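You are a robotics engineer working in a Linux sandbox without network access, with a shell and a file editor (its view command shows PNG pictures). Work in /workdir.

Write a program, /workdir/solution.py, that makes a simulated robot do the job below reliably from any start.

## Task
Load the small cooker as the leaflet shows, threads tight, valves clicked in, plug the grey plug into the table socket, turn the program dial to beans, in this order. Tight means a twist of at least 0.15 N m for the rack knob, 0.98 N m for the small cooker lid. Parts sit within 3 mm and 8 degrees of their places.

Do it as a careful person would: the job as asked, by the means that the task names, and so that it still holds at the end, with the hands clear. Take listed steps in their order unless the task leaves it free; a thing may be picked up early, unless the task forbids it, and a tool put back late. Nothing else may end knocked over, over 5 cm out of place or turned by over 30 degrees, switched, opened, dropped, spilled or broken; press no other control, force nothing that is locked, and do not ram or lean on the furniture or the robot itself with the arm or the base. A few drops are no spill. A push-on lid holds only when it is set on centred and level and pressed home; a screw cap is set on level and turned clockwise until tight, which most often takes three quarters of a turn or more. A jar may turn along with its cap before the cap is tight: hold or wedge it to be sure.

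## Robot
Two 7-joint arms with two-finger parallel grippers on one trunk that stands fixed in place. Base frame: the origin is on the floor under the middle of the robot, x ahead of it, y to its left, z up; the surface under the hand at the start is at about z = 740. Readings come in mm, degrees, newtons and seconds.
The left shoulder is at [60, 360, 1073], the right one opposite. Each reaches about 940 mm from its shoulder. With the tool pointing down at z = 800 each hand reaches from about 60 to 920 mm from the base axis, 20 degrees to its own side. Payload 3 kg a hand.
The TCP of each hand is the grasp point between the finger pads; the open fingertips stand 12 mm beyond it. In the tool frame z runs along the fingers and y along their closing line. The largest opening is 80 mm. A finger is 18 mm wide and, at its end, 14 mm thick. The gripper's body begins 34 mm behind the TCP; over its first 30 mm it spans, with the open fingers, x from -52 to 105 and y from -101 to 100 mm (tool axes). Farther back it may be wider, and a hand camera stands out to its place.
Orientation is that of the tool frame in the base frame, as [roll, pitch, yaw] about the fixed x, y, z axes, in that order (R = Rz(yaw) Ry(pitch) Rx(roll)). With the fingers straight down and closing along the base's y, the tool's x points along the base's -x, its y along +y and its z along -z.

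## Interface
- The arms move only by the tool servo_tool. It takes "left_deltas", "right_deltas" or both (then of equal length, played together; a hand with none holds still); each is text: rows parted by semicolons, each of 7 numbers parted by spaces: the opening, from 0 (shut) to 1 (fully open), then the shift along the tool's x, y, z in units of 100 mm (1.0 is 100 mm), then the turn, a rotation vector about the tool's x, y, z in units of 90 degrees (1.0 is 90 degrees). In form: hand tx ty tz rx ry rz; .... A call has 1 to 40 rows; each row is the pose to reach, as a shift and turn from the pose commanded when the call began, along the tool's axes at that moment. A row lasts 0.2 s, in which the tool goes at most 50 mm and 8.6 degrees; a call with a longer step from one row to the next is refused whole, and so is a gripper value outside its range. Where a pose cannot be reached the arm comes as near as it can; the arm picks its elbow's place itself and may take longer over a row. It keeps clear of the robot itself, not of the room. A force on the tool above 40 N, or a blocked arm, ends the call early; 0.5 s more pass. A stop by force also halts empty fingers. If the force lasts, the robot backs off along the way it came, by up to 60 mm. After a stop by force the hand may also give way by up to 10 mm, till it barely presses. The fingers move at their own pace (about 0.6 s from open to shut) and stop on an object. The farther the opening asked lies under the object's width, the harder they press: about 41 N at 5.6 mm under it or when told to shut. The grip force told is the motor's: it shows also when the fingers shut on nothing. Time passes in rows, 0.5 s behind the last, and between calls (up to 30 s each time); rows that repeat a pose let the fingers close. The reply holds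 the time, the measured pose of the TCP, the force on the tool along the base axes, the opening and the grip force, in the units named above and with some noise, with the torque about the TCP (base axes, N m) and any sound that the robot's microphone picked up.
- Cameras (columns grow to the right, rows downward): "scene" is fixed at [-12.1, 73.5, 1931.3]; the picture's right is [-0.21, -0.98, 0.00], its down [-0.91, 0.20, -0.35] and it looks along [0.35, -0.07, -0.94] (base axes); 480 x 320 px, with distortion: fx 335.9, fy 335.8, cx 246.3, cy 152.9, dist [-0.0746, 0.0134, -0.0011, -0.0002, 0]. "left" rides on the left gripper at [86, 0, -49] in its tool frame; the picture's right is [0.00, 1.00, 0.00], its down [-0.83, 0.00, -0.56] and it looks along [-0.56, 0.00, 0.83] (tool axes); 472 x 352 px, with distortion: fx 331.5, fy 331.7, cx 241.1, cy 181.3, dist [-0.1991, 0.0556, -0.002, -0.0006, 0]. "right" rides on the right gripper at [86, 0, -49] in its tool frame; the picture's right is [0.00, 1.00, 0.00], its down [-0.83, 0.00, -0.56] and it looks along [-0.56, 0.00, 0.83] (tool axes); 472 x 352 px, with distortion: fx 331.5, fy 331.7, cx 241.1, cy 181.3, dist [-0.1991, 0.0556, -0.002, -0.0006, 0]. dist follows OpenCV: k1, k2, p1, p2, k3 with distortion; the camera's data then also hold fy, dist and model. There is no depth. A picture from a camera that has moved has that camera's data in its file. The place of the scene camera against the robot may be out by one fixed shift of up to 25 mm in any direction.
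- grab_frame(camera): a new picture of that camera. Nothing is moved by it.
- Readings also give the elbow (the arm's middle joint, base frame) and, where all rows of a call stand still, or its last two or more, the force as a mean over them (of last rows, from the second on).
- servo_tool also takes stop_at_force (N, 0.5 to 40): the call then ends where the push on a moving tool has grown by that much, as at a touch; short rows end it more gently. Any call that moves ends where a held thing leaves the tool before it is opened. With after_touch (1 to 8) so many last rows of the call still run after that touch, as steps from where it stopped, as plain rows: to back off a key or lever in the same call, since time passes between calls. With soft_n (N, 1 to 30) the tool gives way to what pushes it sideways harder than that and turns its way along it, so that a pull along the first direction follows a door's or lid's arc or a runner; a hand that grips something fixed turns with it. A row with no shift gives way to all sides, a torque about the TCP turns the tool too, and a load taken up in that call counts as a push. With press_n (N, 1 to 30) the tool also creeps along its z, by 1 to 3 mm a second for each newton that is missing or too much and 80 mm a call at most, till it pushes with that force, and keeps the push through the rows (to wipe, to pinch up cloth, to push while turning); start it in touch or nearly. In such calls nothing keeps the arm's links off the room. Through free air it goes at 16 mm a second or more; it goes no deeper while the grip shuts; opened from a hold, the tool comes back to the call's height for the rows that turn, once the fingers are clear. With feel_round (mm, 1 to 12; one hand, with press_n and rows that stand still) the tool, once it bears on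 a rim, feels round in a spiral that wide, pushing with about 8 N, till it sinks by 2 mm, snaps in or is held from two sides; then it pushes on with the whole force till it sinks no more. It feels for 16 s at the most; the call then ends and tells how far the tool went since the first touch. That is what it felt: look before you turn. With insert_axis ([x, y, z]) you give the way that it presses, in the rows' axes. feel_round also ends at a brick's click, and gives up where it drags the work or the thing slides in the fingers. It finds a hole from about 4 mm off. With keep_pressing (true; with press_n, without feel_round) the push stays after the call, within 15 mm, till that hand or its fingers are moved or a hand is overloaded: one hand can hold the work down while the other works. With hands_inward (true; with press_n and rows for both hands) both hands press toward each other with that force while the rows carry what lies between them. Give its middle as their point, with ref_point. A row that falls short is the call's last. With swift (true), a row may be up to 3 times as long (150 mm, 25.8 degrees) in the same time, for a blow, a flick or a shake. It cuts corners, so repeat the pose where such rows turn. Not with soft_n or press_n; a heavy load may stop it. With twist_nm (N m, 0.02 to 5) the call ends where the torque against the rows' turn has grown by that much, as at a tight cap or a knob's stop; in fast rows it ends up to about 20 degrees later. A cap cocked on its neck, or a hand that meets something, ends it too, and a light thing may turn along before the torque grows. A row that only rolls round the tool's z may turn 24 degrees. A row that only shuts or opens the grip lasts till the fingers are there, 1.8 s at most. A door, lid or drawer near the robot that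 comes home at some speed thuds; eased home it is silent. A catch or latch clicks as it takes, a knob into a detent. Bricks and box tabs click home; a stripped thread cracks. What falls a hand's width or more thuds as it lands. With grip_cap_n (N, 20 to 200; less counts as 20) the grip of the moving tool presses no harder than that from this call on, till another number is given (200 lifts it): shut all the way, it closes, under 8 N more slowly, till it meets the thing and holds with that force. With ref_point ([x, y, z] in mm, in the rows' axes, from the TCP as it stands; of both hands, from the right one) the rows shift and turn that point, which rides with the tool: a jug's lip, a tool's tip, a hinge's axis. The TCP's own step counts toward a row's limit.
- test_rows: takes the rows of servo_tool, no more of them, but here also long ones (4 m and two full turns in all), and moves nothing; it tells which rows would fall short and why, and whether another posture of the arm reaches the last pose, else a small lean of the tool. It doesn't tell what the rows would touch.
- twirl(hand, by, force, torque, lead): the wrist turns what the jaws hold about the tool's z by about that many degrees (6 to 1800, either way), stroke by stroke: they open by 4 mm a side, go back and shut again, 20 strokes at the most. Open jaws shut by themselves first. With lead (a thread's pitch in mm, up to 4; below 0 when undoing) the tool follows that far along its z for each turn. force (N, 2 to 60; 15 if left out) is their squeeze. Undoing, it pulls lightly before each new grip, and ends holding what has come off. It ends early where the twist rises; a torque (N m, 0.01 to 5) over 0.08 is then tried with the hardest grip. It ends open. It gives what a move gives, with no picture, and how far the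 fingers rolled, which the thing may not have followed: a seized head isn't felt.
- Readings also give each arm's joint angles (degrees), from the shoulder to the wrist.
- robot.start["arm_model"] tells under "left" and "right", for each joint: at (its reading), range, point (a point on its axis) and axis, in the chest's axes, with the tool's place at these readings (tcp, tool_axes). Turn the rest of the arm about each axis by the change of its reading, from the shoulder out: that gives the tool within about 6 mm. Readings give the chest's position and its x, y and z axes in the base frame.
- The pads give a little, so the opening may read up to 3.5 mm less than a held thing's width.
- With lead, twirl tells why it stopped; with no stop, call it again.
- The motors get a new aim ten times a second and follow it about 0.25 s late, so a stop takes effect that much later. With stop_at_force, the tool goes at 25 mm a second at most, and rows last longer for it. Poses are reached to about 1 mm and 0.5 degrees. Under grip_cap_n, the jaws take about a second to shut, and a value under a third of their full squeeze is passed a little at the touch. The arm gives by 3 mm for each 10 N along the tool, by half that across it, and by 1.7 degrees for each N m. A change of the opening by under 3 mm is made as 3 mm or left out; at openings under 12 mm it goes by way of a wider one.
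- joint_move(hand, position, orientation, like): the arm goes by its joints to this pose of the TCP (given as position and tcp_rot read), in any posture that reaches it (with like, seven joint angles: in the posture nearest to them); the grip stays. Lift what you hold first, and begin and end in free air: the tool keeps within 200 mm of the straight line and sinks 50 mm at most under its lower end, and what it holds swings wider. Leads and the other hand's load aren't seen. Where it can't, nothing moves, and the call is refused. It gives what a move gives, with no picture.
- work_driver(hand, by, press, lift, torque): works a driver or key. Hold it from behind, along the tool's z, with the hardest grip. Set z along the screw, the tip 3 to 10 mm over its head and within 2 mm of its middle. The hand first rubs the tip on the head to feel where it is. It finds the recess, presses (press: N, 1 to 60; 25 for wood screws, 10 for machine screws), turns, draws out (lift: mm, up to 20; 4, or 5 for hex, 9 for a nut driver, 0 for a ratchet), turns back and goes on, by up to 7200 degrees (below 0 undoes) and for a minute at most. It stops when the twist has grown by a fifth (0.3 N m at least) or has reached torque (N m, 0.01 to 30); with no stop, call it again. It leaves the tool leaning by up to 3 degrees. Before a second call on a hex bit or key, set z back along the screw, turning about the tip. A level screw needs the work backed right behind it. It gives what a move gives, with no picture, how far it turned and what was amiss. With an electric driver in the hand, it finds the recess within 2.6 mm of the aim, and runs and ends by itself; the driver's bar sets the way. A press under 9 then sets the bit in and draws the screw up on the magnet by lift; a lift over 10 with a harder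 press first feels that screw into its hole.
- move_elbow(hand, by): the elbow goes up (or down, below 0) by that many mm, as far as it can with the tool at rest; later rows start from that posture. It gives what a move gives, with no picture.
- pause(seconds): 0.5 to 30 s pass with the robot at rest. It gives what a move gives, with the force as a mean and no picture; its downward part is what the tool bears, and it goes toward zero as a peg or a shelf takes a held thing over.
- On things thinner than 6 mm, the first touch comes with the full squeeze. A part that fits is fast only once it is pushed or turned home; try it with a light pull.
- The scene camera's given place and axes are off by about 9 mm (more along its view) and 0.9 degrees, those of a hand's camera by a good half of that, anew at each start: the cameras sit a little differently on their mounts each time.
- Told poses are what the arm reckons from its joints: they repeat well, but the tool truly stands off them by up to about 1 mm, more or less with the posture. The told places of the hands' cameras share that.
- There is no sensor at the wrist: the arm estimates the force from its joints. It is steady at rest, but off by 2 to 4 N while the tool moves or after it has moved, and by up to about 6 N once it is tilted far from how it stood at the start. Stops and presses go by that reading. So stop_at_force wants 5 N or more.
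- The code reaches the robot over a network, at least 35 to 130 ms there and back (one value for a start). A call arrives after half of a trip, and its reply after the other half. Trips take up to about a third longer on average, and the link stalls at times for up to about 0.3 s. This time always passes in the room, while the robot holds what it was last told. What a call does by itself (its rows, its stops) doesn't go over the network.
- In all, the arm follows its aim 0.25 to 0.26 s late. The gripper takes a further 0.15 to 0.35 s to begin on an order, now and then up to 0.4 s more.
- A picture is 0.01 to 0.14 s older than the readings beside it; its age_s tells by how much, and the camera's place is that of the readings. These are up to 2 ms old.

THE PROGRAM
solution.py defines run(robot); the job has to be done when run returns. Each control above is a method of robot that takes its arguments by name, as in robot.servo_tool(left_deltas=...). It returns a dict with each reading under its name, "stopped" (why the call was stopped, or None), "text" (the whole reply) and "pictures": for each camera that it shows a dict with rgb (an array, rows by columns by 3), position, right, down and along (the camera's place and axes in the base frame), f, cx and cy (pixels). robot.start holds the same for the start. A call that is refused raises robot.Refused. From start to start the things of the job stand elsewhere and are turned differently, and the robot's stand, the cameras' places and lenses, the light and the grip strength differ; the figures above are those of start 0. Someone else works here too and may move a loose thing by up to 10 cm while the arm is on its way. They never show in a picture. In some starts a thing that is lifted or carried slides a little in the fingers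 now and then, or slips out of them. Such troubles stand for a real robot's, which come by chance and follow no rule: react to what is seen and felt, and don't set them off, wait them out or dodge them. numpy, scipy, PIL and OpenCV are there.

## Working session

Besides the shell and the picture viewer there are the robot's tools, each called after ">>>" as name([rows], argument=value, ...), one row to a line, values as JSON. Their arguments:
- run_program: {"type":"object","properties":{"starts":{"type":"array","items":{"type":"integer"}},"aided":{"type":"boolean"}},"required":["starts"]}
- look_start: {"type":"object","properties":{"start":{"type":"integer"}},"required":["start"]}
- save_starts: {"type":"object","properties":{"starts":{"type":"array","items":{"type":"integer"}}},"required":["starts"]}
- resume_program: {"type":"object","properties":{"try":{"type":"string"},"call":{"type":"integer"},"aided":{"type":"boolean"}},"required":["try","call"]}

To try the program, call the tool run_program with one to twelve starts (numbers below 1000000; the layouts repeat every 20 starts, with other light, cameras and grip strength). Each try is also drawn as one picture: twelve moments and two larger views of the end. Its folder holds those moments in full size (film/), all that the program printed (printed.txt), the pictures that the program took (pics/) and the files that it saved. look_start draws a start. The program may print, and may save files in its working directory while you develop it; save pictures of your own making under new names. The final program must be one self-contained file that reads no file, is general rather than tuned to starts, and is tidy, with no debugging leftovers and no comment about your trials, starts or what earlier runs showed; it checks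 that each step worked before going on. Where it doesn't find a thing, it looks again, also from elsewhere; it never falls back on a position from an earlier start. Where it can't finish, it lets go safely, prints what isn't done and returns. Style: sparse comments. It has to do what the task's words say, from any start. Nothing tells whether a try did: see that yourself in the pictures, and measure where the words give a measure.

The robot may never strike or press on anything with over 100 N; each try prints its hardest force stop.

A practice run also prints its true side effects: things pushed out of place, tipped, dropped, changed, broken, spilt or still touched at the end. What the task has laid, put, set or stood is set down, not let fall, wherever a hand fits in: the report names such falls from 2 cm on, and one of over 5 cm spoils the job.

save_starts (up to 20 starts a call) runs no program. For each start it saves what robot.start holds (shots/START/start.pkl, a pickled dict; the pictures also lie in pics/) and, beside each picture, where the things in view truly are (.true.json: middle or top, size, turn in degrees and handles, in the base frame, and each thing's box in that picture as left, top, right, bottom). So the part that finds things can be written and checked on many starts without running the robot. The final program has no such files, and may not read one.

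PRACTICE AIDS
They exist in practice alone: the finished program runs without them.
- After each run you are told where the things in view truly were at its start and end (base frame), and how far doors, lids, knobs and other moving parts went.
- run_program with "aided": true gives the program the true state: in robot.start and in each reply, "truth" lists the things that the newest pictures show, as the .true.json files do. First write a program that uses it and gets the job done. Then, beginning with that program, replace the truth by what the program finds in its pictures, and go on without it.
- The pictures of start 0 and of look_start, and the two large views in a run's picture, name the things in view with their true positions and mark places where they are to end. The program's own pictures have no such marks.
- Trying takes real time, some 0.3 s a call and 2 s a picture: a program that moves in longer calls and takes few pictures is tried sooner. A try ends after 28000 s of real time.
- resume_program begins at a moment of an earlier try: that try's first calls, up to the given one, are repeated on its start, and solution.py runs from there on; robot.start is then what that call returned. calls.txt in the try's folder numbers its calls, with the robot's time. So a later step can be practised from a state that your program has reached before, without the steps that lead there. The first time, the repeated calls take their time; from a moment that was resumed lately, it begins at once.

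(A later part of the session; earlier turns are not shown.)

View /workdir/tmp/m.png

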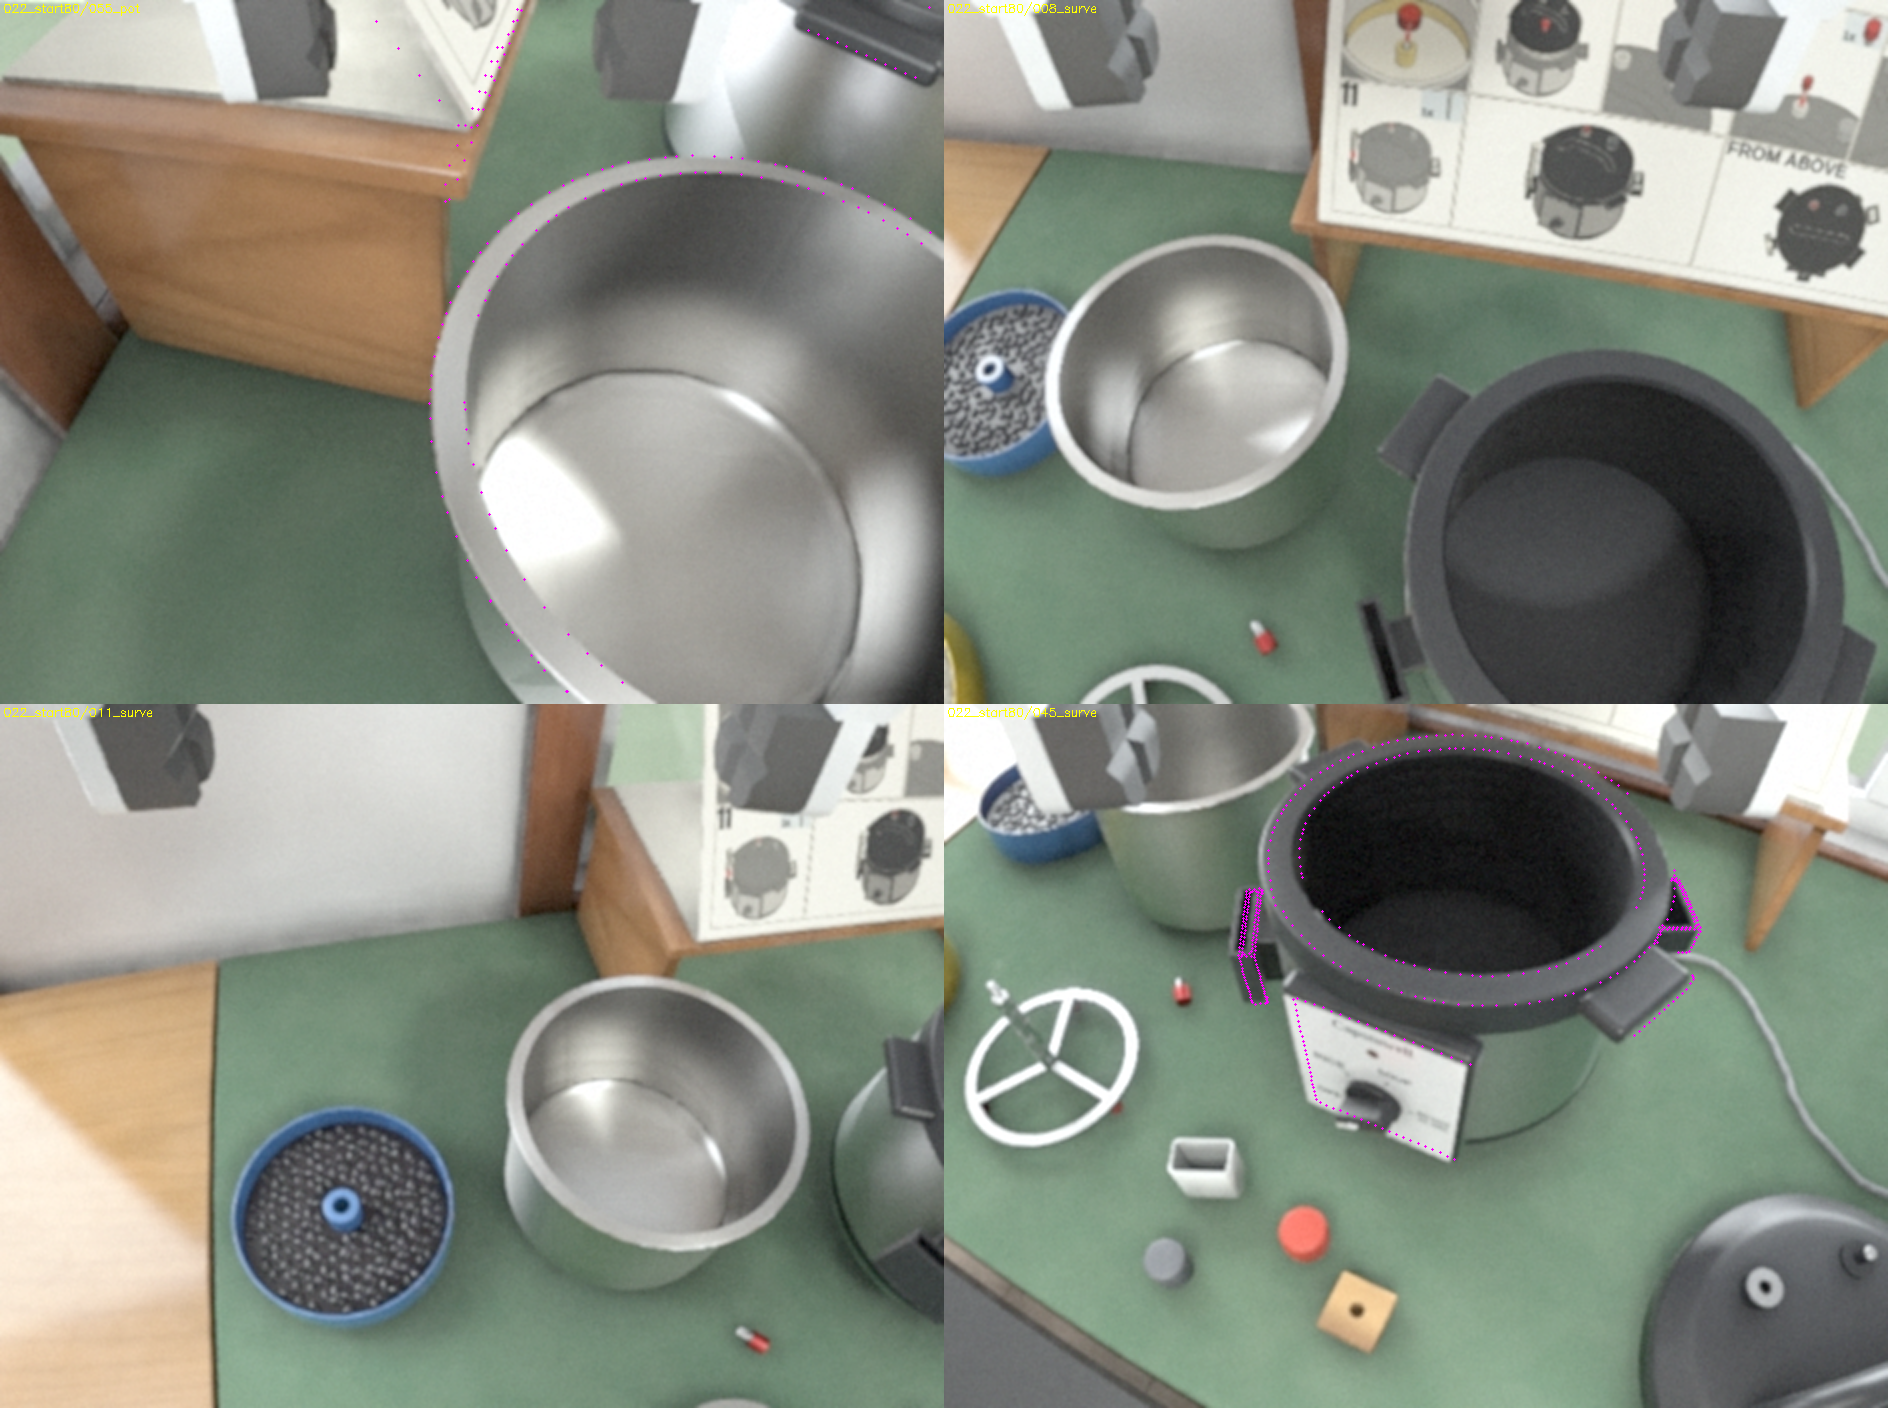

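```bash
cd /workdir; ls; ls src; wc -l src/*.py; cat dev/build.sh; cat src/b_arm.py
```

```text
__pycache__
dev
pics
runs
shots
solution.py
src
start0
tmp
truth_all.txt
a_geometry.py
b_arm.py
c_models.py
c_picture.py
c_sight.py
c_watch.py
d_plan.py
e_job.py
  268 src/a_geometry.py
  336 src/b_arm.py
  141 src/c_models.py
  194 src/c_picture.py
  174 src/c_sight.py
  196 src/c_watch.py
  187 src/d_plan.py
  543 src/e_job.py
 2039 total
#!/bin/bash
cd /workdir; cat src/[a-z]_*.py "$@" > solution.py; python -m py_compile solution.py && wc -l solution.py


class Chain:
    """The kinematics of one arm, for many postures at once."""

    def __init__(self, model, chest, chest_axes):
        axes = np.array(chest_axes, float).T
        self.zero = np.array(model['at'], float)
        self.low, self.high = np.array(model['range'], float).T
        self.points = np.array(model['point']) @ axes.T + chest
        self.axes = unit(np.array(model['axis']) @ axes.T)
        self.cross = np.array([np.cross(np.eye(3), a) for a in self.axes])
        self.tcp = axes @ model['tcp'] + chest
        self.tool = Rotation.from_matrix(axes @ np.array(model['tool_axes']).T).as_matrix()

    def forward(self, q):
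        angles = np.radians(q - self.zero)[..., None, None]
        R, t = np.tile(np.eye(3), (len(q), 1, 1)), np.zeros((len(q), 3))
        points, axes = [], []
        for i, K in enumerate(self.cross):
            points.append(R @ self.points[i] + t)
            axes.append(R @ self.axes[i])
            R = R @ (np.eye(3) + np.sin(angles[:, i]) * K + (1 - np.cos(angles[:, i])) * (K @ K))
            t = points[-1] - R @ self.points[i]
        return R @ self.tcp + t, R @ self.tool, np.stack(points, 1), np.stack(axes, 1)

    def solve(self, goals, q, rounds):
        q = np.maximum(q, self.low + (0, 0, 0, 30, 0, 0, 0))  # start with the elbow bent the right way
        for _ in range(rounds):
            place, R, points, axes = self.forward(q)
            off = Rotation.from_matrix(goals[..., :3, :3] @ R.transpose(0, 2, 1)).as_rotvec()
            error = np.hstack([goals[..., :3, 3] - place, 300 * off])
            miss = norm(error)
            if miss.max() < 1:
                break
            J = np.concatenate([np.cross(axes, place[:, None] - points), 300 * axes], 2).transpose(0, 2, 1)
            error *= np.minimum(1, 150 / (miss + 1e-9))[:, None]
            free = np.ones_like(q)
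            for _ in range(2):
                Jf = J * free[:, None]
                pull = np.linalg.solve(Jf @ Jf.transpose(0, 2, 1) + 300 * np.eye(6), error[..., None])
                step = np.degrees((Jf * pull).sum(1))
                free *= ~((q <= self.low) & (step < 0) | (q >= self.high) & (step > 0))
            q = np.clip(q + step, self.low, self.high)
        return q, miss

    def seeds(self, goals):
        """A few postures to start from for each goal, elbow up."""
        heading = bearing(goals[:, :3, 3] - self.points[0]) * np.sign(self.axes[0, 2])
        middle = (self.low[6] + self.high[6]) / 2
        kinds = [(0, 0, 0, 110, 0, 70, middle + roll) for roll in (-110, 0, 110)]
        kinds += [(-35 * side, 25, 30 * side, 110, -70 * side * flip, 90, middle + roll)
                  for side in (-1, 1) for flip in (-1, 1) for roll in (-80, 80)]
        kinds += [(55 * side, -20, -75 * side, 150, -50 * side, 50, middle + roll) for side in (-1, 1) for roll in (-80, 80)]
        q = np.tile(np.array(kinds, float), (len(goals), 1, 1))
        q[..., 0] += heading[:, None]
        return q

    def strain(self, q, world):
        """How awkward the postures are: near a joint's end, stretched out, or with a link near a thing."""
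        margin = np.minimum(q - self.low, self.high - q)
        _, _, points, axes = self.forward(q)
        elbow, wrist = points[:, 3], points[:, 5]
        links = [wrist + axes[:, 5] * s for s in (-60, 0, 60)] + [wrist + (elbow - wrist) * f for f in (.3, .6, 1)]
        room = world.room(np.stack(links, 1), far=130) - 70
        return (((20 / (margin + .5)) ** 2).clip(0, 200).sum(1) + 1000 * (margin[:, 3] < 3)
                + (np.maximum(0, 65 - margin[:, [0, 2]]) ** 2).sum(1) / 200 + (np.maximum(0, 50 - q[:, 3]) / 8) ** 2
                + (np.maximum(0, 40 - room) / 10) ** 3 + np.maximum(0, 1200 - elbow[:, 2]) / 100)

    def track(self, q, paths, world):
        """The worst strain met when each posture follows its own row of poses."""
        worst = np.zeros(len(q))
        for i in range(paths.shape[-3]):
            q, miss = self.solve(paths[..., i, :, :], q, 7)
            worst = np.maximum(worst, self.strain(q, world) + 1000 * (miss > 3))
        return worst

    def best_postures(self, paths, world, hints=None):
        """For each row of poses, the best posture to begin it in and the strain of following it."""
        seeds = self.seeds(paths[:, 0])
        if hints is not None:
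            seeds = np.hstack([seeds, hints[:, None]])
        paths = np.repeat(paths, seeds.shape[1], 0)
        q, miss = self.solve(paths[:, 0], seeds.reshape(-1, 7), 22)
        strain, found = np.full(len(q), 1e4), miss < 3
        if found.any():
            strain[found] = self.track(q[found], paths[found], world)
        strain = strain.reshape(seeds.shape[:2])
        return q.reshape(seeds.shape)[np.arange(len(seeds)), strain.argmin(1)], strain.min(1)


def stations(poses, step=130, angle=30):
    return [poses[0]] + [T for A, B in zip(poses, poses[1:]) for T in between(A, B, step, angle)]


def padded(paths):
    longest = max(map(len, paths))
    return np.array([path + path[-1:] * (longest - len(path)) for path in paths])


def whole_turns(A, B):
    """The whole turns about the upright that a wrist might add on its way from A to B."""
    return [spin for spin in (0, -1, 1) if abs(heading_change(A, B) + 360 * spin) < 310]


def upright_at(place, T):
    """The tool's pose at place that points straight down and keeps the heading of T."""
    return shift(*place) @ pointing(bearing(T[:3, 1]) - 90)


def raised(T, height):
    return shift(z=height) @ T


def backed(T, distance):
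    return T @ shift(z=-distance)


def clicked(reply):
    heard = [line for line in reply['text'].split('\n') if line.startswith('heard')]
    return any(word in line for line in heard for word in ('snap', 'click'))


class Link:
    """The robot and its latest readings."""

    def __init__(self, robot):
        self.robot, self.readings, self.clicks = robot, dict(robot.start), 0

    def call(self, control, **arguments):
        try:
            reply = getattr(self.robot, control)(**arguments)
        except self.robot.Refused as refusal:
            raise Failed('%s was refused: %s' % (control, refusal))
        self.readings.update(reply)
        self.clicks += clicked(reply)
        return reply


class Arm:
    def __init__(self, link, side, world):
        self.link, self.side, self.world = link, side, world
        self.sign = 1 if side == 'left' else -1
        start = link.readings
        self.chain = Chain(start['arm_model'][side], vec(*start['chest position']), start['chest axes'])
        self.opening = 80
        self.partner = self.load = self.in_hand = self.width = self.trail = None

    def reading(self, name):
        return np.array(self.link.readings['%s_%s' % (self.side, name)], float)

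    @property
    def pose(self):
        T = shift(*self.reading('position'))
        T[:3, :3] = Rotation.from_euler('xyz', self.reading('tcp_rot'), degrees=True).as_matrix()
        return T

    @property
    def gap(self):
        return float(self.reading('finger_gap'))

    @property
    def load_pose(self):
        return self.pose @ self.in_hand

    @property
    def holding(self):
        return self.load is not None and self.opening == 0 and self.gap > 1.5

    def rows(self, poses, unwrap=False):
        """With unwrap, turns go on past 180 degrees instead of changing sign."""
        rows, last = [], np.zeros(3)
        for T in inverse(self.pose) @ np.array(poses):
            turned = rotvec_of(T)
            last = min([turned, turned - 360 * unit(turned) * unwrap], key=lambda other: norm(other - last))
            rows.append([np.clip(self.opening / 80, 0, 1), *place_of(T) / 100, *last / 90])
        return {self.side + '_deltas': ';'.join(' '.join('%.5f' % v for v in row) for row in rows)}

    def play(self, poses, **options):
        while True:
            rows, poses = poses[:40], poses[40:]
            reply = self.link.call('servo_tool', **self.rows(rows), **options)
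            if self.load and self.opening == 0 and ('left the tool' in reply['text'] or self.gap < self.width - 2):
                self.width = self.gap
                raise Failed('the %s slipped in the hand' % self.load)
            if reply['stopped'] or not poses or self.off(rows[-1]) > 20:
                return reply
            poses = between(self.pose, poses[0], 45, 8) + poses[1:]

    def line(self, goal, step=30, angle=7, **options):
        return self.play(between(self.pose, goal, step, angle) + [goal], **options)

    def off(self, goal):
        return apart(self.pose, goal)

    def go(self, goal, step=30):
        reply = self.line(goal, step)
        if not reply['stopped'] and self.off(goal) > 2:
            reply = self.line(goal, step)
        if reply['stopped'] or self.off(goal) > 5:
            raise Failed('the %s hand did not get there (%s)' % (self.side, reply['stopped'] or 'out of reach'))

    def touch(self, way, force=7):
        """Moves by way, the last of it slowly, till it meets something; tells whether it did."""
        start, goal = self.pose, shift(*way) @ self.pose
        near = shift(*unit(way) * max(0, norm(way) - 15)) @ start
        return bool(self.play(between(start, near, 5, 5) + between(near, goal, 2, 5), stop_at_force=force)['stopped'])

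    def jaws(self, opening, **options):
        self.opening = opening
        return self.play([self.pose] * 3, **options)

    def feel(self, way, force, width):
        """Feels round for the opening ahead and presses into it."""
        self.play([self.pose] * 5, press_n=force, feel_round=width, insert_axis=(way @ self.pose[:3, :3]).tolist())

    def press(self, way, force, rows=8):
        self.play([self.pose] * rows, press_n=force, insert_axis=(way @ self.pose[:3, :3]).tolist())

    def short_of(self, goal, way):
        return (place_of(goal) - place_of(self.pose)) @ way

    def points(self):
        points = hand_points(max(self.gap, self.opening))
        return np.vstack([points, carry(self.in_hand, part_points(self.load))]) if self.load else points

    def routes(self, goal):
        """The ways to goal that keep clear of the things, lowest first: up, across and down."""
        ends, points = (self.pose, goal), self.points()
        rooms = np.minimum(self.world.room_at(ends, points, floor=15), 12) - 3
        lowest = min(T[2, 3] for T in ends)
        if norm((ends[0] - goal)[:2, 3]) > 150:
            lowest = max(lowest, *(CRUISE + T[2, 3] - carry(T, points)[:, 2].min() for T in ends))
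        for height, spin in itertools.product(np.arange(lowest, max(lowest + 1, 1300), 40), whole_turns(*ends)):
            A, B = (raised(T, max(0, height - T[2, 3])) for T in ends)
            rows = between(ends[0], A, 45, 8) + between(A, B, 45, 8, spin) + between(B, goal, 45, 8)
            fine = np.array(stations([ends[0]] + rows, 23, 8))
            needed = [room + np.maximum(0, norm((fine - T)[:, :2, 3]) - 10) / 3 for room, T in zip(rooms, ends)]
            if (self.world.room_at(fine, points, floor=15) >= np.minimum(np.min(needed, 0), 25)).all():
                yield rows

    def reaches(self, poses):
        """Whether the robot reckons that the arm can follow the poses from its present posture."""
        poses = [poses[i] for i in np.unique(np.linspace(0, len(poses) - 1, 40).round().astype(int))]
        try:
            return 'fall short' not in self.link.call('test_rows', **self.rows(poses, True))['text']
        except Failed:
            return False

    def follow(self, goal, onward, limit=1000):
        """Takes the easiest route to goal that leaves the arm able to go on; tells whether there was one."""
        routes = list(itertools.islice(self.routes(goal), 6))
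        if not routes:
            return False
        paths = padded([rows[1::2] + onward for rows in routes])
        strain = self.chain.track(np.tile(self.reading('joint angles'), (len(paths), 1)), paths, self.world)
        for i in np.argsort(strain + [.1 * len(rows) for rows in routes])[:4]:
            if strain[i] < limit and self.reaches(routes[i] + onward):
                reply = self.play(routes[i] + [goal])
                if reply['stopped']:
                    raise Failed('the %s hand was stopped on its way (%s)' % (self.side, reply['stopped']))
                if 2 < self.off(goal) < 20:
                    self.line(goal)
                return self.off(goal) < 5
        return False

    def travel(self, goal, then=()):
        """Goes to goal through free air, in a posture that can go on to the poses then; tells whether it could."""
        onward = stations([goal, *then])
        best = 1000 if self.load else self.chain.best_postures(np.array([onward]), self.world)[1][0]
        for _ in range(3):
            if self.follow(goal, onward, min(best + 12, 1000)):
                return True
            if not self.ease():
                break
        if self.load not in ('pot', 'bean pan', 'rice pan') and self.rise():
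            for high in self.high_poses(goal):
                if self.refold(stations([high, raised(goal, high[2, 3] - goal[2, 3]), goal]), onward) \
                        and self.follow(goal, onward):
                    return True
        return self.follow(goal, onward, 2000)

    def strains(self, ends):
        """The strain after a short, straight move to each of the poses; it is high where a thing is in the way."""
        start, points = self.pose, self.points()
        needed = min(self.world.room_at([start], points, floor=15)[0], 12) - 3
        rooms = np.array([self.world.room_at(between(start, T, 18, 8), points, floor=15).min() for T in ends])
        q, miss = self.chain.solve(np.array(ends), np.tile(self.reading('joint angles'), (len(ends), 1)), 12)
        return self.chain.strain(q, self.world) + 1000 * (miss > 3) + 10 * np.maximum(0, needed - rooms)

    def ease(self):
        """Makes a short move that takes the arm out of an awkward posture; tells whether there was such a move."""
        start = self.pose
        righted = between(start, upright_at(place_of(start), start), 45, 25)[0]
        ends = [shift(*unit(vec(*way)) * 60) @ T for T in (start, righted)
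                for way in itertools.product((0, -1, 1), (0, -1, 1), (0, 1))]
        strains = self.strains(ends)
        for i in np.argsort(strains)[:5]:
            if strains[i] < strains[0] - 3 and self.reaches(between(start, ends[i], 18, 8)):
                return not self.line(ends[i], 18)['stopped']
        return False

    def high_poses(self, T):
        x, y, z = place_of(T)
        inward = vec(500, y / 2 + 120 * self.sign, 1190)
        return [put_at(T, vec(np.clip(x, 380, 520), y, max(z, 1190))), put_at(T, inward), upright_at(inward, T)]

    def rise(self):
        return self.pose[2, 3] > 1185 and self.pose[0, 3] < 530 \
            or any(self.follow(high, [high], 2000) for high in self.high_poses(self.pose))

    def refold(self, path, onward):
        """Goes by the joints to the start of the path, in the posture that suits it and the way onward best."""
        last = self.chain.best_postures(np.array([onward]), self.world)[0]
        for T in path[::-1]:
            last = self.chain.solve(T, last, 8)[0]
        like, strain = self.chain.best_postures(np.array([path + onward[1:]]), self.world, last)
        if strain[0] >= 1000:
            return False
        try:
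            reply = self.link.call(
                'joint_move', hand=self.side, position=place_of(path[0]).tolist(), like=like[0].tolist(),
                orientation=Rotation.from_matrix(path[0][:3, :3]).as_euler('xyz', degrees=True).tolist())
        except Failed:
            return False
        if reply['stopped']:
            raise Failed('the %s hand was stopped on its way (%s)' % (self.side, reply['stopped']))
        return True

    def bring(self, goal, then=()):
        if not self.travel(goal, then):
            raise Failed('the %s hand found no way there' % self.side)

    def park(self):
        if self.pose[1, 3] * self.sign < 540 or self.pose[2, 3] < 1100:
            self.bring(shift(400, 600 * self.sign, 1150) @ pointing(35 * self.sign))
```

```bash
cd /workdir; cat src/e_job.py
```

```text
# Heights over the cooker's foot at which the stacked parts sit.
SEATED = {'pot': 60, 'rack': 63, 'bean pan': 79, 'rice pan': 121, 'knob': 163, 'lid': 186}
SMALL = ('knob', 'steam valve', 'float valve', 'drip cup')
BEANS = 90


class Handler:
    """Picks parts up, carries them and sets them down."""

    def __init__(self, robot):
        self.link, self.world = Link(robot), World(robot=np.eye(4))
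        self.arms = [Arm(self.link, side, self.world) for side in ('left', 'right')]
        self.arms[0].partner, self.arms[1].partner = self.arms[::-1]
        self.sight = Sight(self.link, self.arms, self.world)
        self.done, self.shunned, self.last_seen = [], [], {}

    def loose(self):
        return [name for name in GRIPS if name not in self.done]

    def easiest(self, arm, name, poses, gap):
        return poses[np.argmin(tool_costs(self.world, arm, name, poses, gap, raised) + [arm.off(T) / 100 for T in poses])]

    def fetch(self, errand):
        """Picks the part up with a grip that serves for the errand; returns the plan."""
        name = errand.name
        for _ in range(12):
            if name not in self.world:
                self.sight.search(name, self.last_seen.get(name))
            task = self.righting(name) if self.toppled(name) else errand
            plan = make_plan(self.world, self.arms, task, self.shunned)
            if (plan is None or plan.cost > 32) and self.make_room(task, plan):
                continue
            if plan is None:
                raise Failed('there is no way to take the %s' % name)
            if task is not errand:
                self.move_aside(name, plan)
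                self.world.pop(name, None)
            elif self.take(name, plan):
                return plan
        raise Failed('the %s could not be picked up' % name)

    def toppled(self, name):
        return name in SIDES and lean_of(self.world[name]) > 45

    def righting(self, name):
        """The errand that tips a toppled part a quarter turn nearer to standing."""
        rest = np.eye(4) if lies(self.world[name]) else SIDES[name][0]
        return Errand(name, free_spots(self.world, self.sight.outline, name, rest), TOPPLED_GRIPS[name])

    def approach(self, plan):
        plan.arm.partner.park()
        plan.arm.opening = plan.grip.opening
        if plan.arm.travel(plan.path[0], plan.path[1:]):
            return True
        self.shunned.append(plan)
        return False

    def take(self, name, plan):
        """Grips and lifts the part; tells whether that worked."""
        arm, grip = plan.arm, plan.grip
        expected = plan.take @ inverse(grip.tool)
        self.last_seen[name] = place = middle_of(name, expected)
        if not self.approach(plan):
            return False
        if not self.sight.follow_up([self.sight.look(arm)], name):
            self.sight.search(name, place)
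            if apart(aligned(name, self.world[name], expected), expected) > 12 or not self.approach(plan):
                return False
        take = aligned(name, self.world[name], expected) @ grip.tool
        if apart(take, plan.take) > 30 or self.world.room_at([take], hand_points(grip.opening), [name], floor=15)[0] < 0:
            return False
        arm.line(backed(take, 32))
        near = backed(take, 5)
        arm.play(between(arm.pose, near, 5, 7) + between(near, take, 1, 7) + [take], stop_at_force=9)
        if arm.off(take) < 5:
            arm.jaws(0, grip_cap_n=25 if name == 'drip cup' else 200)
        if abs(arm.gap - grip.width) > 2.5:
            arm.jaws(grip.opening)
            arm.line(backed(take, 70), 20)
            self.shunned.append(plan)
            self.sight.review(place, self.loose())
            return False
        missed = inverse(arm.pose) @ take
        arm.in_hand = shift(missed[0, 3], 0, missed[2, 3]) @ turn(y=rotvec_of(missed)[1]) @ inverse(grip.tool)
        arm.load, arm.width = name, arm.gap
        del self.world[name]
        arm.trail = [arm.pose] + way_out(self.world, arm)
        if arm.play(arm.trail[1:])['stopped']:
            raise Failed('the %s could not be lifted' % name)
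        return True

    def let_go(self, arm, wider=14, upward=False):
        name, resting = arm.load, arm.load_pose
        arm.jaws(arm.gap + wider)
        arm.load, self.world[name] = None, resting
        self.last_seen[name] = middle_of(name, resting)
        ends = [way(arm.pose, hover_of(name)) for way in (backed, raised)]
        arm.line(ends[1 if upward else np.argmin(arm.strains(ends) + (0, 2))], 25)

    def set_down(self, arm, trail):
        """Follows the trail down till the load rests, and lets go of it."""
        name = arm.load
        arm.bring(trail[0], trail[-1:])
        arm.play(stations(trail + [raised(trail[-1], -2)], 4, 4), stop_at_force=7)
        arm.line(raised(arm.pose, 1.5))
        self.let_go(arm)
        self.world[name] = trail[-1] @ arm.in_hand
        self.sight.follow_up([self.sight.look(arm)], name)

    def move_aside(self, name, plan):
        if self.take(name, plan):
            self.set_down(plan.arm, [raised(plan.leave, 35), plan.leave])

    def make_room(self, errand, direct):
        """Moves the part to a spot from which it is easier to take, or else a neighbour out of its way."""
        name, world = errand.name, self.world
        if name not in LOOSE_GRIPS:
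            return False
        tries, rest, grips = 0, None, LOOSE_GRIPS[name]
        if self.toppled(name):
            rest, grips = put_at(world[name], UP * (world[name][2, 3] - TABLE)), TOPPLED_GRIPS[name]
        for spot in free_spots(world, self.sight.outline, name, rest):
            later = make_plan(World(world, **{name: spot}), self.arms, errand)
            if later and later.cost < 28:
                plan = make_plan(world, self.arms, Errand(name, spins(name, spot), grips), self.shunned)
                if plan and plan.cost < (direct.cost - 10 if direct else 1000):
                    self.move_aside(name, plan)
                    return True
                tries += 1
                if tries == 3:
                    break
        here = place_of(world[name])
        neighbours = [other for other in SMALL if other in world and other in self.loose() and other != name]
        for other in sorted(neighbours, key=lambda other: norm(place_of(world[other]) - here)) if direct is None else ():
            if norm(place_of(world[other]) - here) < 160:
                spots = [T for T in free_spots(world, self.sight.outline, other) if norm(place_of(T) - here) > 180]
                plan = make_plan(world, self.arms, Errand(other, spots, LOOSE_GRIPS[other]), self.shunned) if spots else None
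                if plan:
                    self.move_aside(other, plan)
                    return True
        return False

    def recover(self):
        """Empties the hands after a failure, putting a load back where it was taken from."""
        for arm in self.arms:
            if arm.load and arm.opening == 0:
                arm.width = 0
                arm.jaws(0)
            if arm.holding:
                name = arm.load
                self.set_down(arm, arm.trail[::-1])
                if name in SIDES:
                    self.world.pop(name, None)
            elif arm.load:
                self.last_seen[arm.load], arm.load = middle_of(arm.load, arm.load_pose), None
                arm.jaws(60)
                arm.line(raised(arm.pose, 60))


class Job(Handler):
    def seat(self, name):
        return self.world['cooker'] @ shift(z=SEATED[name])

    def over(self, name, below):
        return put_at(self.seat(name), vec(*self.world[below][:2, 3], self.seat(name)[2, 3]))

    def bring(self, name, goal, entry, way=DOWN, twist=0):
        """Fetches the part and holds it entry mm short of goal; returns the arm and the tool's pose at the goal."""
        plan = self.fetch(Errand(name, spins(name, goal), GRIPS[name], entry + 25, twist))
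        arm = plan.arm
        home = plan.leave @ inverse(arm.in_hand @ plan.grip.tool)
        if not arm.travel(shift(*-way * (entry + 25)) @ home, [home, home @ turn(z=twist)]):
            self.shunned.append(plan)
            raise Failed('there is no way to carry the %s' % name)
        arm.go(shift(*-way * entry) @ home)
        return arm, home

    def insert(self, arm, home, slack, width, force=8, way=DOWN):
        """Moves the load till it bears within slack of home, feeling round where it lands on an edge."""
        entry = arm.pose
        for _ in range(3):
            arm.touch(way * (arm.short_of(home, way) + 8), force)
            if arm.short_of(home, way) >= slack:
                arm.feel(way, 10, width)
            if -5.5 < arm.short_of(home, way) < slack:
                return
            if norm(rotvec_of(inverse(entry) @ arm.pose)) > 6:
                break
        arm.line(shift(*way * arm.short_of(entry, way)) @ arm.pose, 10)
        raise Failed('the %s does not go in' % arm.load)

    def confirm(self, arm, name, goal, tolerance=7):
        """Checks by eye that the part is at goal. One that cannot be made out counts as there if it is nowhere else."""
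        self.world[name], target = goal, middle_of(name, goal)

        def there():
            return norm(middle_of(name, self.world[name]) - target) < tolerance

        pictures = []
        if name in SEATED and name != 'lid':
            seen = self.sight.gauge(arm, name)
        else:
            pictures.append(self.sight.look(arm))
            seen = self.sight.refit(pictures, name, goal, AFLOAT)
        if seen and there():
            return
        pictures += self.sight.inspect(target, 200 + MODELS[name].size, slants=(5, 25), arm=arm)
        if not self.sight.refit(pictures, name, goal, AFLOAT):
            try:
                self.sight.search(name, target)
            except Failed:
                self.world[name] = goal
        if not there():
            raise Failed('the %s is not in its place' % name)

    def check_cooker(self):
        """Looks at the cooker from both sides and follows it, with what is in it, if it has moved."""
        before, pictures = self.world['cooker'], []
        for holder in (CUP_HOLDER, SPOON_HOLDER):
            target = place_of(before @ holder)
            outward = bearing(target - place_of(before))
            pictures += self.sight.inspect(target * .5 + place_of(before @ shift(z=240)) * .5, 300, 1,
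                                           outward + 180 + vec(-25, 0, 25), (20, 30))
        riders = {name: inverse(before) @ self.world[name] for name in ['cooker', 'dial', *self.done]
                  if name in self.world and name != 'plug'}
        if not self.sight.refit(pictures, 'cooker', before):
            top = 'lid' if 'lid' in riders else 'cooker'
            rate, found = locate(pictures, top, self.world.without(*riders), self.sight.outline,
                                 place_of(before), SEATED.get(top, 0))
            if rate > .3:
                self.world.update({name: found @ inverse(riders[top]) @ T for name, T in riders.items()})
                self.sight.refit(pictures, 'cooker', self.world['cooker'])
        self.world.update({name: self.world['cooker'] @ T for name, T in riders.items()})
        return pictures

    def load_pot(self):
        """The fingers do not fit between pot and cooker, so it sinks the last bit alone."""
        arm, home = self.bring('pot', raised(self.seat('pot'), 12), 126)
        self.insert(arm, home, 8, 6, 10)
        arm.line(raised(arm.pose, 1.5))
        self.let_go(arm, 30)
        self.confirm(arm, 'pot', self.seat('pot'))
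        self.centre_pot(arm)

    def centre_pot(self, arm):
        """Pushes the pot to the middle of the cooker by its rim, if it stands aside."""
        middle = aim = place_of(self.seat('pot'))
        for pushes in range(4):
            off = (place_of(self.world['pot']) - middle) * vec(1, 1, 0)
            if norm(off) < 1.4:
                return
            aim = aim - off * .5 * (pushes > 0)
            arm.opening = 30
            ends = [shift(*(aim + unit(off) * 85 + UP * 146)) @ pointing(bearing(off) + side) for side in both(90)]
            end = self.easiest(arm, 'pot', ends, 30)
            start = shift(*unit(off) * 11) @ end
            if not arm.travel(raised(start, 35), [start]):
                return
            arm.play(stations([arm.pose, start], 10) + between(start, end, 2, 5) + [end] * 2)
            arm.line(end)
            arm.play([start, raised(start, 20), raised(start, 45)])
            self.move_stack(-off, ['pot'])
            if not self.sight.gauge(arm, 'pot'):
                return

    def move_stack(self, way, more=()):
        for name in ('rack', 'bean pan', 'rice pan', 'knob', *more):
            if name in self.world and norm(place_of(self.world[name])[:2] - place_of(self.world['cooker'])[:2]) < 20:
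                self.world[name] = shift(*way) @ self.world[name]

    def middle(self):
        return (place_of(self.world['pot']) + place_of(self.world['cooker'])) / 2 * vec(1, 1, 0)

    def load_rack(self):
        goal = put_at(self.seat('rack'), self.middle() + UP * self.seat('rack')[2, 3]) @ turn(z=34)
        arm, home = self.bring('rack', goal, 150)
        self.insert(arm, home, 6, 3)
        self.let_go(arm, 30)
        self.confirm(arm, 'rack', goal, 6)

    def load_pan(self, name, below):
        """The hand reaches no deeper than the upper pan's place; the lower pan slides down the post from there."""
        arm, home = self.bring(name, raised(self.over('rice pan', below), 2), 84)
        self.insert(arm, home, 6, 5)
        self.let_go(arm, 25)
        self.confirm(arm, name, self.over(name, below))

    def screw_knob(self):
        goal = self.over('knob', 'rice pan')
        arm, home = self.bring('knob', goal, 18)
        self.insert(arm, home, 8, 3, 6)
        start = arm.pose[2, 3]
        for turns in range(1, 12):
            reply = self.link.call('twirl', hand=arm.side, by=360, force=20, torque=.25, lead=1)
            arm.opening, tight = arm.gap, 'twist' in (reply['stopped'] or '')
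            if tight:
                break
            arm.line(upright_at(self.middle() + UP * max(start - turns, home[2, 3]), arm.pose), 2)
        if not tight or turns < 5:
            self.unscrew_knob(arm)
            raise Failed('the knob does not screw down')
        self.let_go(arm)
        self.confirm(arm, 'knob', goal)

    def unscrew_knob(self, arm):
        for _ in range(4):
            self.link.call('twirl', hand=arm.side, by=-1800, force=20, lead=-1)
            if arm.gap < arm.width + 4:
                arm.opening = 0
                return
        self.let_go(arm)

    def centre_stack(self):
        """Loading may have shifted the pot in the cooker and the rack in the pot."""
        arm = min(self.arms, key=lambda arm: norm(place_of(arm.pose) - place_of(self.seat('knob'))))
        if not self.sight.gauge(arm, 'knob'):
            return
        self.centre_pot(arm)
        self.centre_rack(arm)
        pot, knob, cooker = (self.world[name][:2, 3] for name in ('pot', 'knob', 'cooker'))
        if max(norm(pot - cooker), norm(knob - cooker), norm(knob - pot)) > 2.8:
            raise Failed('the pot and the rack are not in the middle')

    def centre_rack(self, arm):
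        """Lifts the rack a little by its knob and sets it in the middle, if it stands aside."""
        tools = [S @ GRIPS['knob'][0].tool for S in ROUND]
        grip = self.easiest(arm, 'knob', [self.seat('knob') @ tool for tool in tools], 45)
        aim = self.middle()
        for moves in range(4):
            knob = place_of(self.world['knob']) * vec(1, 1, 0)
            off = knob - self.middle()
            grip, arm.opening = put_at(grip, knob + UP * grip[2, 3]), 45
            if norm(off) < 1.5 or not arm.travel(raised(grip, 40), [grip]):
                return
            aim = aim - off * .5 * (moves > 0)
            arm.go(raised(grip, 15))
            arm.line(grip, 4, stop_at_force=9)
            arm.jaws(0, grip_cap_n=30)
            moved = shift(*(aim - knob)) @ grip
            arm.play(stations([grip, raised(grip, 11), raised(grip, 11), raised(moved, 11), raised(moved, 11), moved], 2)
                     + [moved] * 2)
            arm.jaws(45, grip_cap_n=200)
            arm.line(raised(moved, 50), 15)
            self.move_stack(-off)
            if not self.sight.gauge(arm, 'knob'):
                return

    def lock_lid(self):
        arm, home = self.bring('lid', self.seat('lid') @ turn(z=-54), 22, twist=66)
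        arm.touch(DOWN * 30, 14)
        if not -5.5 < arm.short_of(home, DOWN) < 11:
            arm.touch(UP * 25, 17)
            raise Failed('the lid does not go on')
        axis, begun, twists = shift(*place_of(self.world['cooker'])), arm.pose, []

        def swivel(angle, **options):
            """Turns the lid clockwise and yields to the side, so that the cooker is not dragged along."""
            relief, start = arm.reading('contact_force') * vec(.11, .11, 0), arm.pose
            rows = [shift(*relief * f) @ about(axis, turn(z=-angle * f), start)
                    for f in np.linspace(0, 1, int(abs(angle)) // 3 + 2)[1:]]
            arm.play(rows + rows[-1:] * 3, **options)
            return -heading_change(begun, arm.pose)

        for stroke in (9, 12, 12, 7, 5, 5, 4, 3, 3, 3, 3):
            turned = swivel(stroke, press_n=26)
            twists.append(arm.reading('moment')[2])
            if np.mean(twists[-2:]) > 1.33:
                break
        if turned < 38 or np.mean(sorted(twists)[-2:]) < 1.15:
            for _ in range(4):
                swivel(-turned / 4)
            for _ in range(6):
                swivel(-4)
                if not arm.touch(UP * 25, 17):
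                    break
                arm.line(raised(arm.pose, begun[2, 3] - arm.pose[2, 3]), 5)
            raise Failed('the lid does not lock')
        self.let_go(arm, 30)
        self.confirm(arm, 'lid', self.seat('lid') @ turn(z=-90))
        self.sight.refit(self.check_cooker(), 'lid', self.world['lid'], SETTLED)

    def try_sideways(self, arm):
        """A valve that has slid up in the fingers only seems to be in its hole; one that is in resists a push."""
        start = raised(arm.pose, 1)
        arm.line(start)
        held = arm.line(start @ shift(y=5), .8, stop_at_force=5)['stopped']
        arm.line(start if held else raised(start, 15))
        if not held:
            raise Failed('the %s does not go in' % arm.load)

    def fit_valve(self, name, goal, entry):
        clicks = self.link.clicks
        arm, home = self.bring(name, raised(goal, 4), entry)
        self.insert(arm, home, 3, 4, 6)
        if name == 'steam valve':
            arm.press(DOWN, 22, 5)
        elif self.link.clicks == clicks:
            self.try_sideways(arm)
        self.let_go(arm, 13, upward=True)
        self.confirm(arm, name, goal, 10)
        tops = [put_at(goal, place_of(self.world[name])) @ S @ shift(0, 7, 36) @ pointing() for S in ROUND]
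        top = self.easiest(arm, name, tops, 0)
        for force in (22, 30):
            if self.link.clicks > clicks:
                return
            arm.opening = 0
            arm.bring(raised(top, 30), [top])
            arm.go(raised(top, 10))
            arm.touch(DOWN * 16, 6)
            arm.press(DOWN, force, 5)
            arm.line(raised(arm.pose, 70), 25)
            self.confirm(arm, name, goal)
        if self.link.clicks == clicks:
            raise Failed('the %s does not click in' % name)

    def stow_cup(self):
        goal = self.world['cooker'] @ CUP_HOLDER @ shift(z=-20)
        arm, home = self.bring('drip cup', goal, 28)
        self.insert(arm, home, 8, 4, 6)
        self.let_go(arm)
        self.confirm(arm, 'drip cup', goal, 5)

    def stow_spoon(self):
        """Dragged over the holder the spoon would turn in the fingers, so the slot is sought by single touches."""
        goal = self.world['cooker'] @ SPOON_HOLDER @ shift(z=-45)
        arm, home = self.bring('spoon', goal, 53)
        for aside in (0, 2.2, -2.2, 4.4, -4.4, 6.6, -6.6):
            arm.go(raised(shift(*goal[:3, 0] * aside) @ home, 53))
            if not arm.touch(DOWN * 18, 6):
                arm.touch(DOWN * 43, 8)
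            if -5.5 < arm.short_of(home, DOWN) < 10:
                self.let_go(arm)
                return self.confirm(arm, 'spoon', goal, 5)
            arm.line(raised(arm.pose, 53 - arm.short_of(home, DOWN)), 10)
        raise Failed('the spoon does not go in')

    def plug_in(self):
        if 'socket' not in self.world:
            self.sight.search('socket')
        socket = self.world['socket']
        pictures = self.sight.inspect(place_of(socket @ shift(z=45)), 220, 2, bearing(socket[:3, 0]) + vec(-30, 0, 30), (48, 58))
        if not self.sight.follow_up(pictures, 'socket'):
            raise Failed('the socket was not found')
        goal, way = self.world['socket'] @ shift(-3, 0, 34.8), self.world['socket'][:3, 0]
        clicks = self.link.clicks
        arm, home = self.bring('plug', goal, 26, way)
        self.insert(arm, home, 15, 3, 7, way)
        for force in (28, 30, 30):
            if self.link.clicks == clicks:
                arm.press(way, force)
        if self.link.clicks == clicks:
            arm.line(shift(*-way * 30) @ arm.pose, 10)
            raise Failed('the plug does not go home')
        self.let_go(arm, 18)
        self.confirm(arm, 'plug', goal)

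    def set_dial(self):
        pivot = self.world['cooker'] @ DIAL

        def tool(roll, back=0):
            return pivot @ turn(x=roll) @ shift(-20 - back) @ pointing(180, -75)

        onward = [tool(-48), tool(0), tool(45)]
        for arm in sorted(self.arms, key=lambda arm: arm.chain.best_postures(np.array([onward]), self.world)[1][0]):
            arm.partner.park()
            arm.opening = 55
            if arm.travel(tool(0, 50), onward):
                break
        else:
            raise Failed('the dial is out of reach')
        for _ in range(6):
            angle = self.sight.dial_angle(self.sight.look(arm))
            if angle > BEANS - 3.5:
                return
            roll = (angle + 55) % 90 - 55
            arm.opening = 55 if round((angle - roll) / 90) % 2 else 36
            arm.go(tool(roll, 26))
            arm.line(tool(roll), 5, stop_at_force=8)
            arm.jaws(0, grip_cap_n=20)
            roll = min(45, roll + BEANS + 4 - angle)
            arm.line(tool(roll), 5, 5)
            arm.jaws(arm.gap + 20)
            arm.line(tool(roll, 26), 10)
            arm.go(tool(0, 50))
        raise Failed('the dial does not reach beans')

    def steps(self):
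        world = self.world
        return {
            'pot': self.load_pot,
            'rack': self.load_rack,
            'bean pan': lambda: self.load_pan('bean pan', 'rack'),
            'rice pan': lambda: self.load_pan('rice pan', 'bean pan'),
            'knob': self.screw_knob,
            'centring': self.centre_stack,
            'lid': self.lock_lid,
            'steam valve': lambda: self.fit_valve('steam valve', world['lid'] @ STEAM_PIN @ shift(z=-11.8), 14),
            'float valve': lambda: self.fit_valve('float valve', world['lid'] @ FLOAT_SEAT @ shift(z=-10.5), 12),
            'drip cup': self.stow_cup,
            'spoon': self.stow_spoon,
            'plug': self.plug_in,
            'dial': self.set_dial,
        }

    def attempt(self, name, step):
        for tries in range(1, 6):
            try:
                if tries > 1 and self.sight.outline is not None:
                    self.recover()
                    self.check_cooker()
                return step()
            except Failed:
                if tries == 5:
                    raise

    def withdraw(self, arm):
        """Sets down whatever the hand still holds and takes the hand away."""
        if arm.holding:
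            arm.touch(DOWN * (arm.pose[2, 3] - TABLE))
            self.let_go(arm)
        arm.travel(raised(arm.pose, max(0, 1100 - arm.pose[2, 3])))

    def run(self):
        steps = self.steps()
        try:
            self.attempt('survey', self.sight.survey)
            for name, step in steps.items():
                self.attempt(name, step)
                self.done.append(name)
                self.shunned.clear()
        except Failed as failure:
            print('Stopped, as %s. Not done: %s.' % (failure, ', '.join(name for name in steps if name not in self.done)))
        for tidy_up in [self.recover] + [lambda arm=arm: self.withdraw(arm) for arm in self.arms]:
            try:
                tidy_up()
            except Failed as failure:
                print('While clearing the hands:', failure)


def run(robot):
    Job(robot).run()
```

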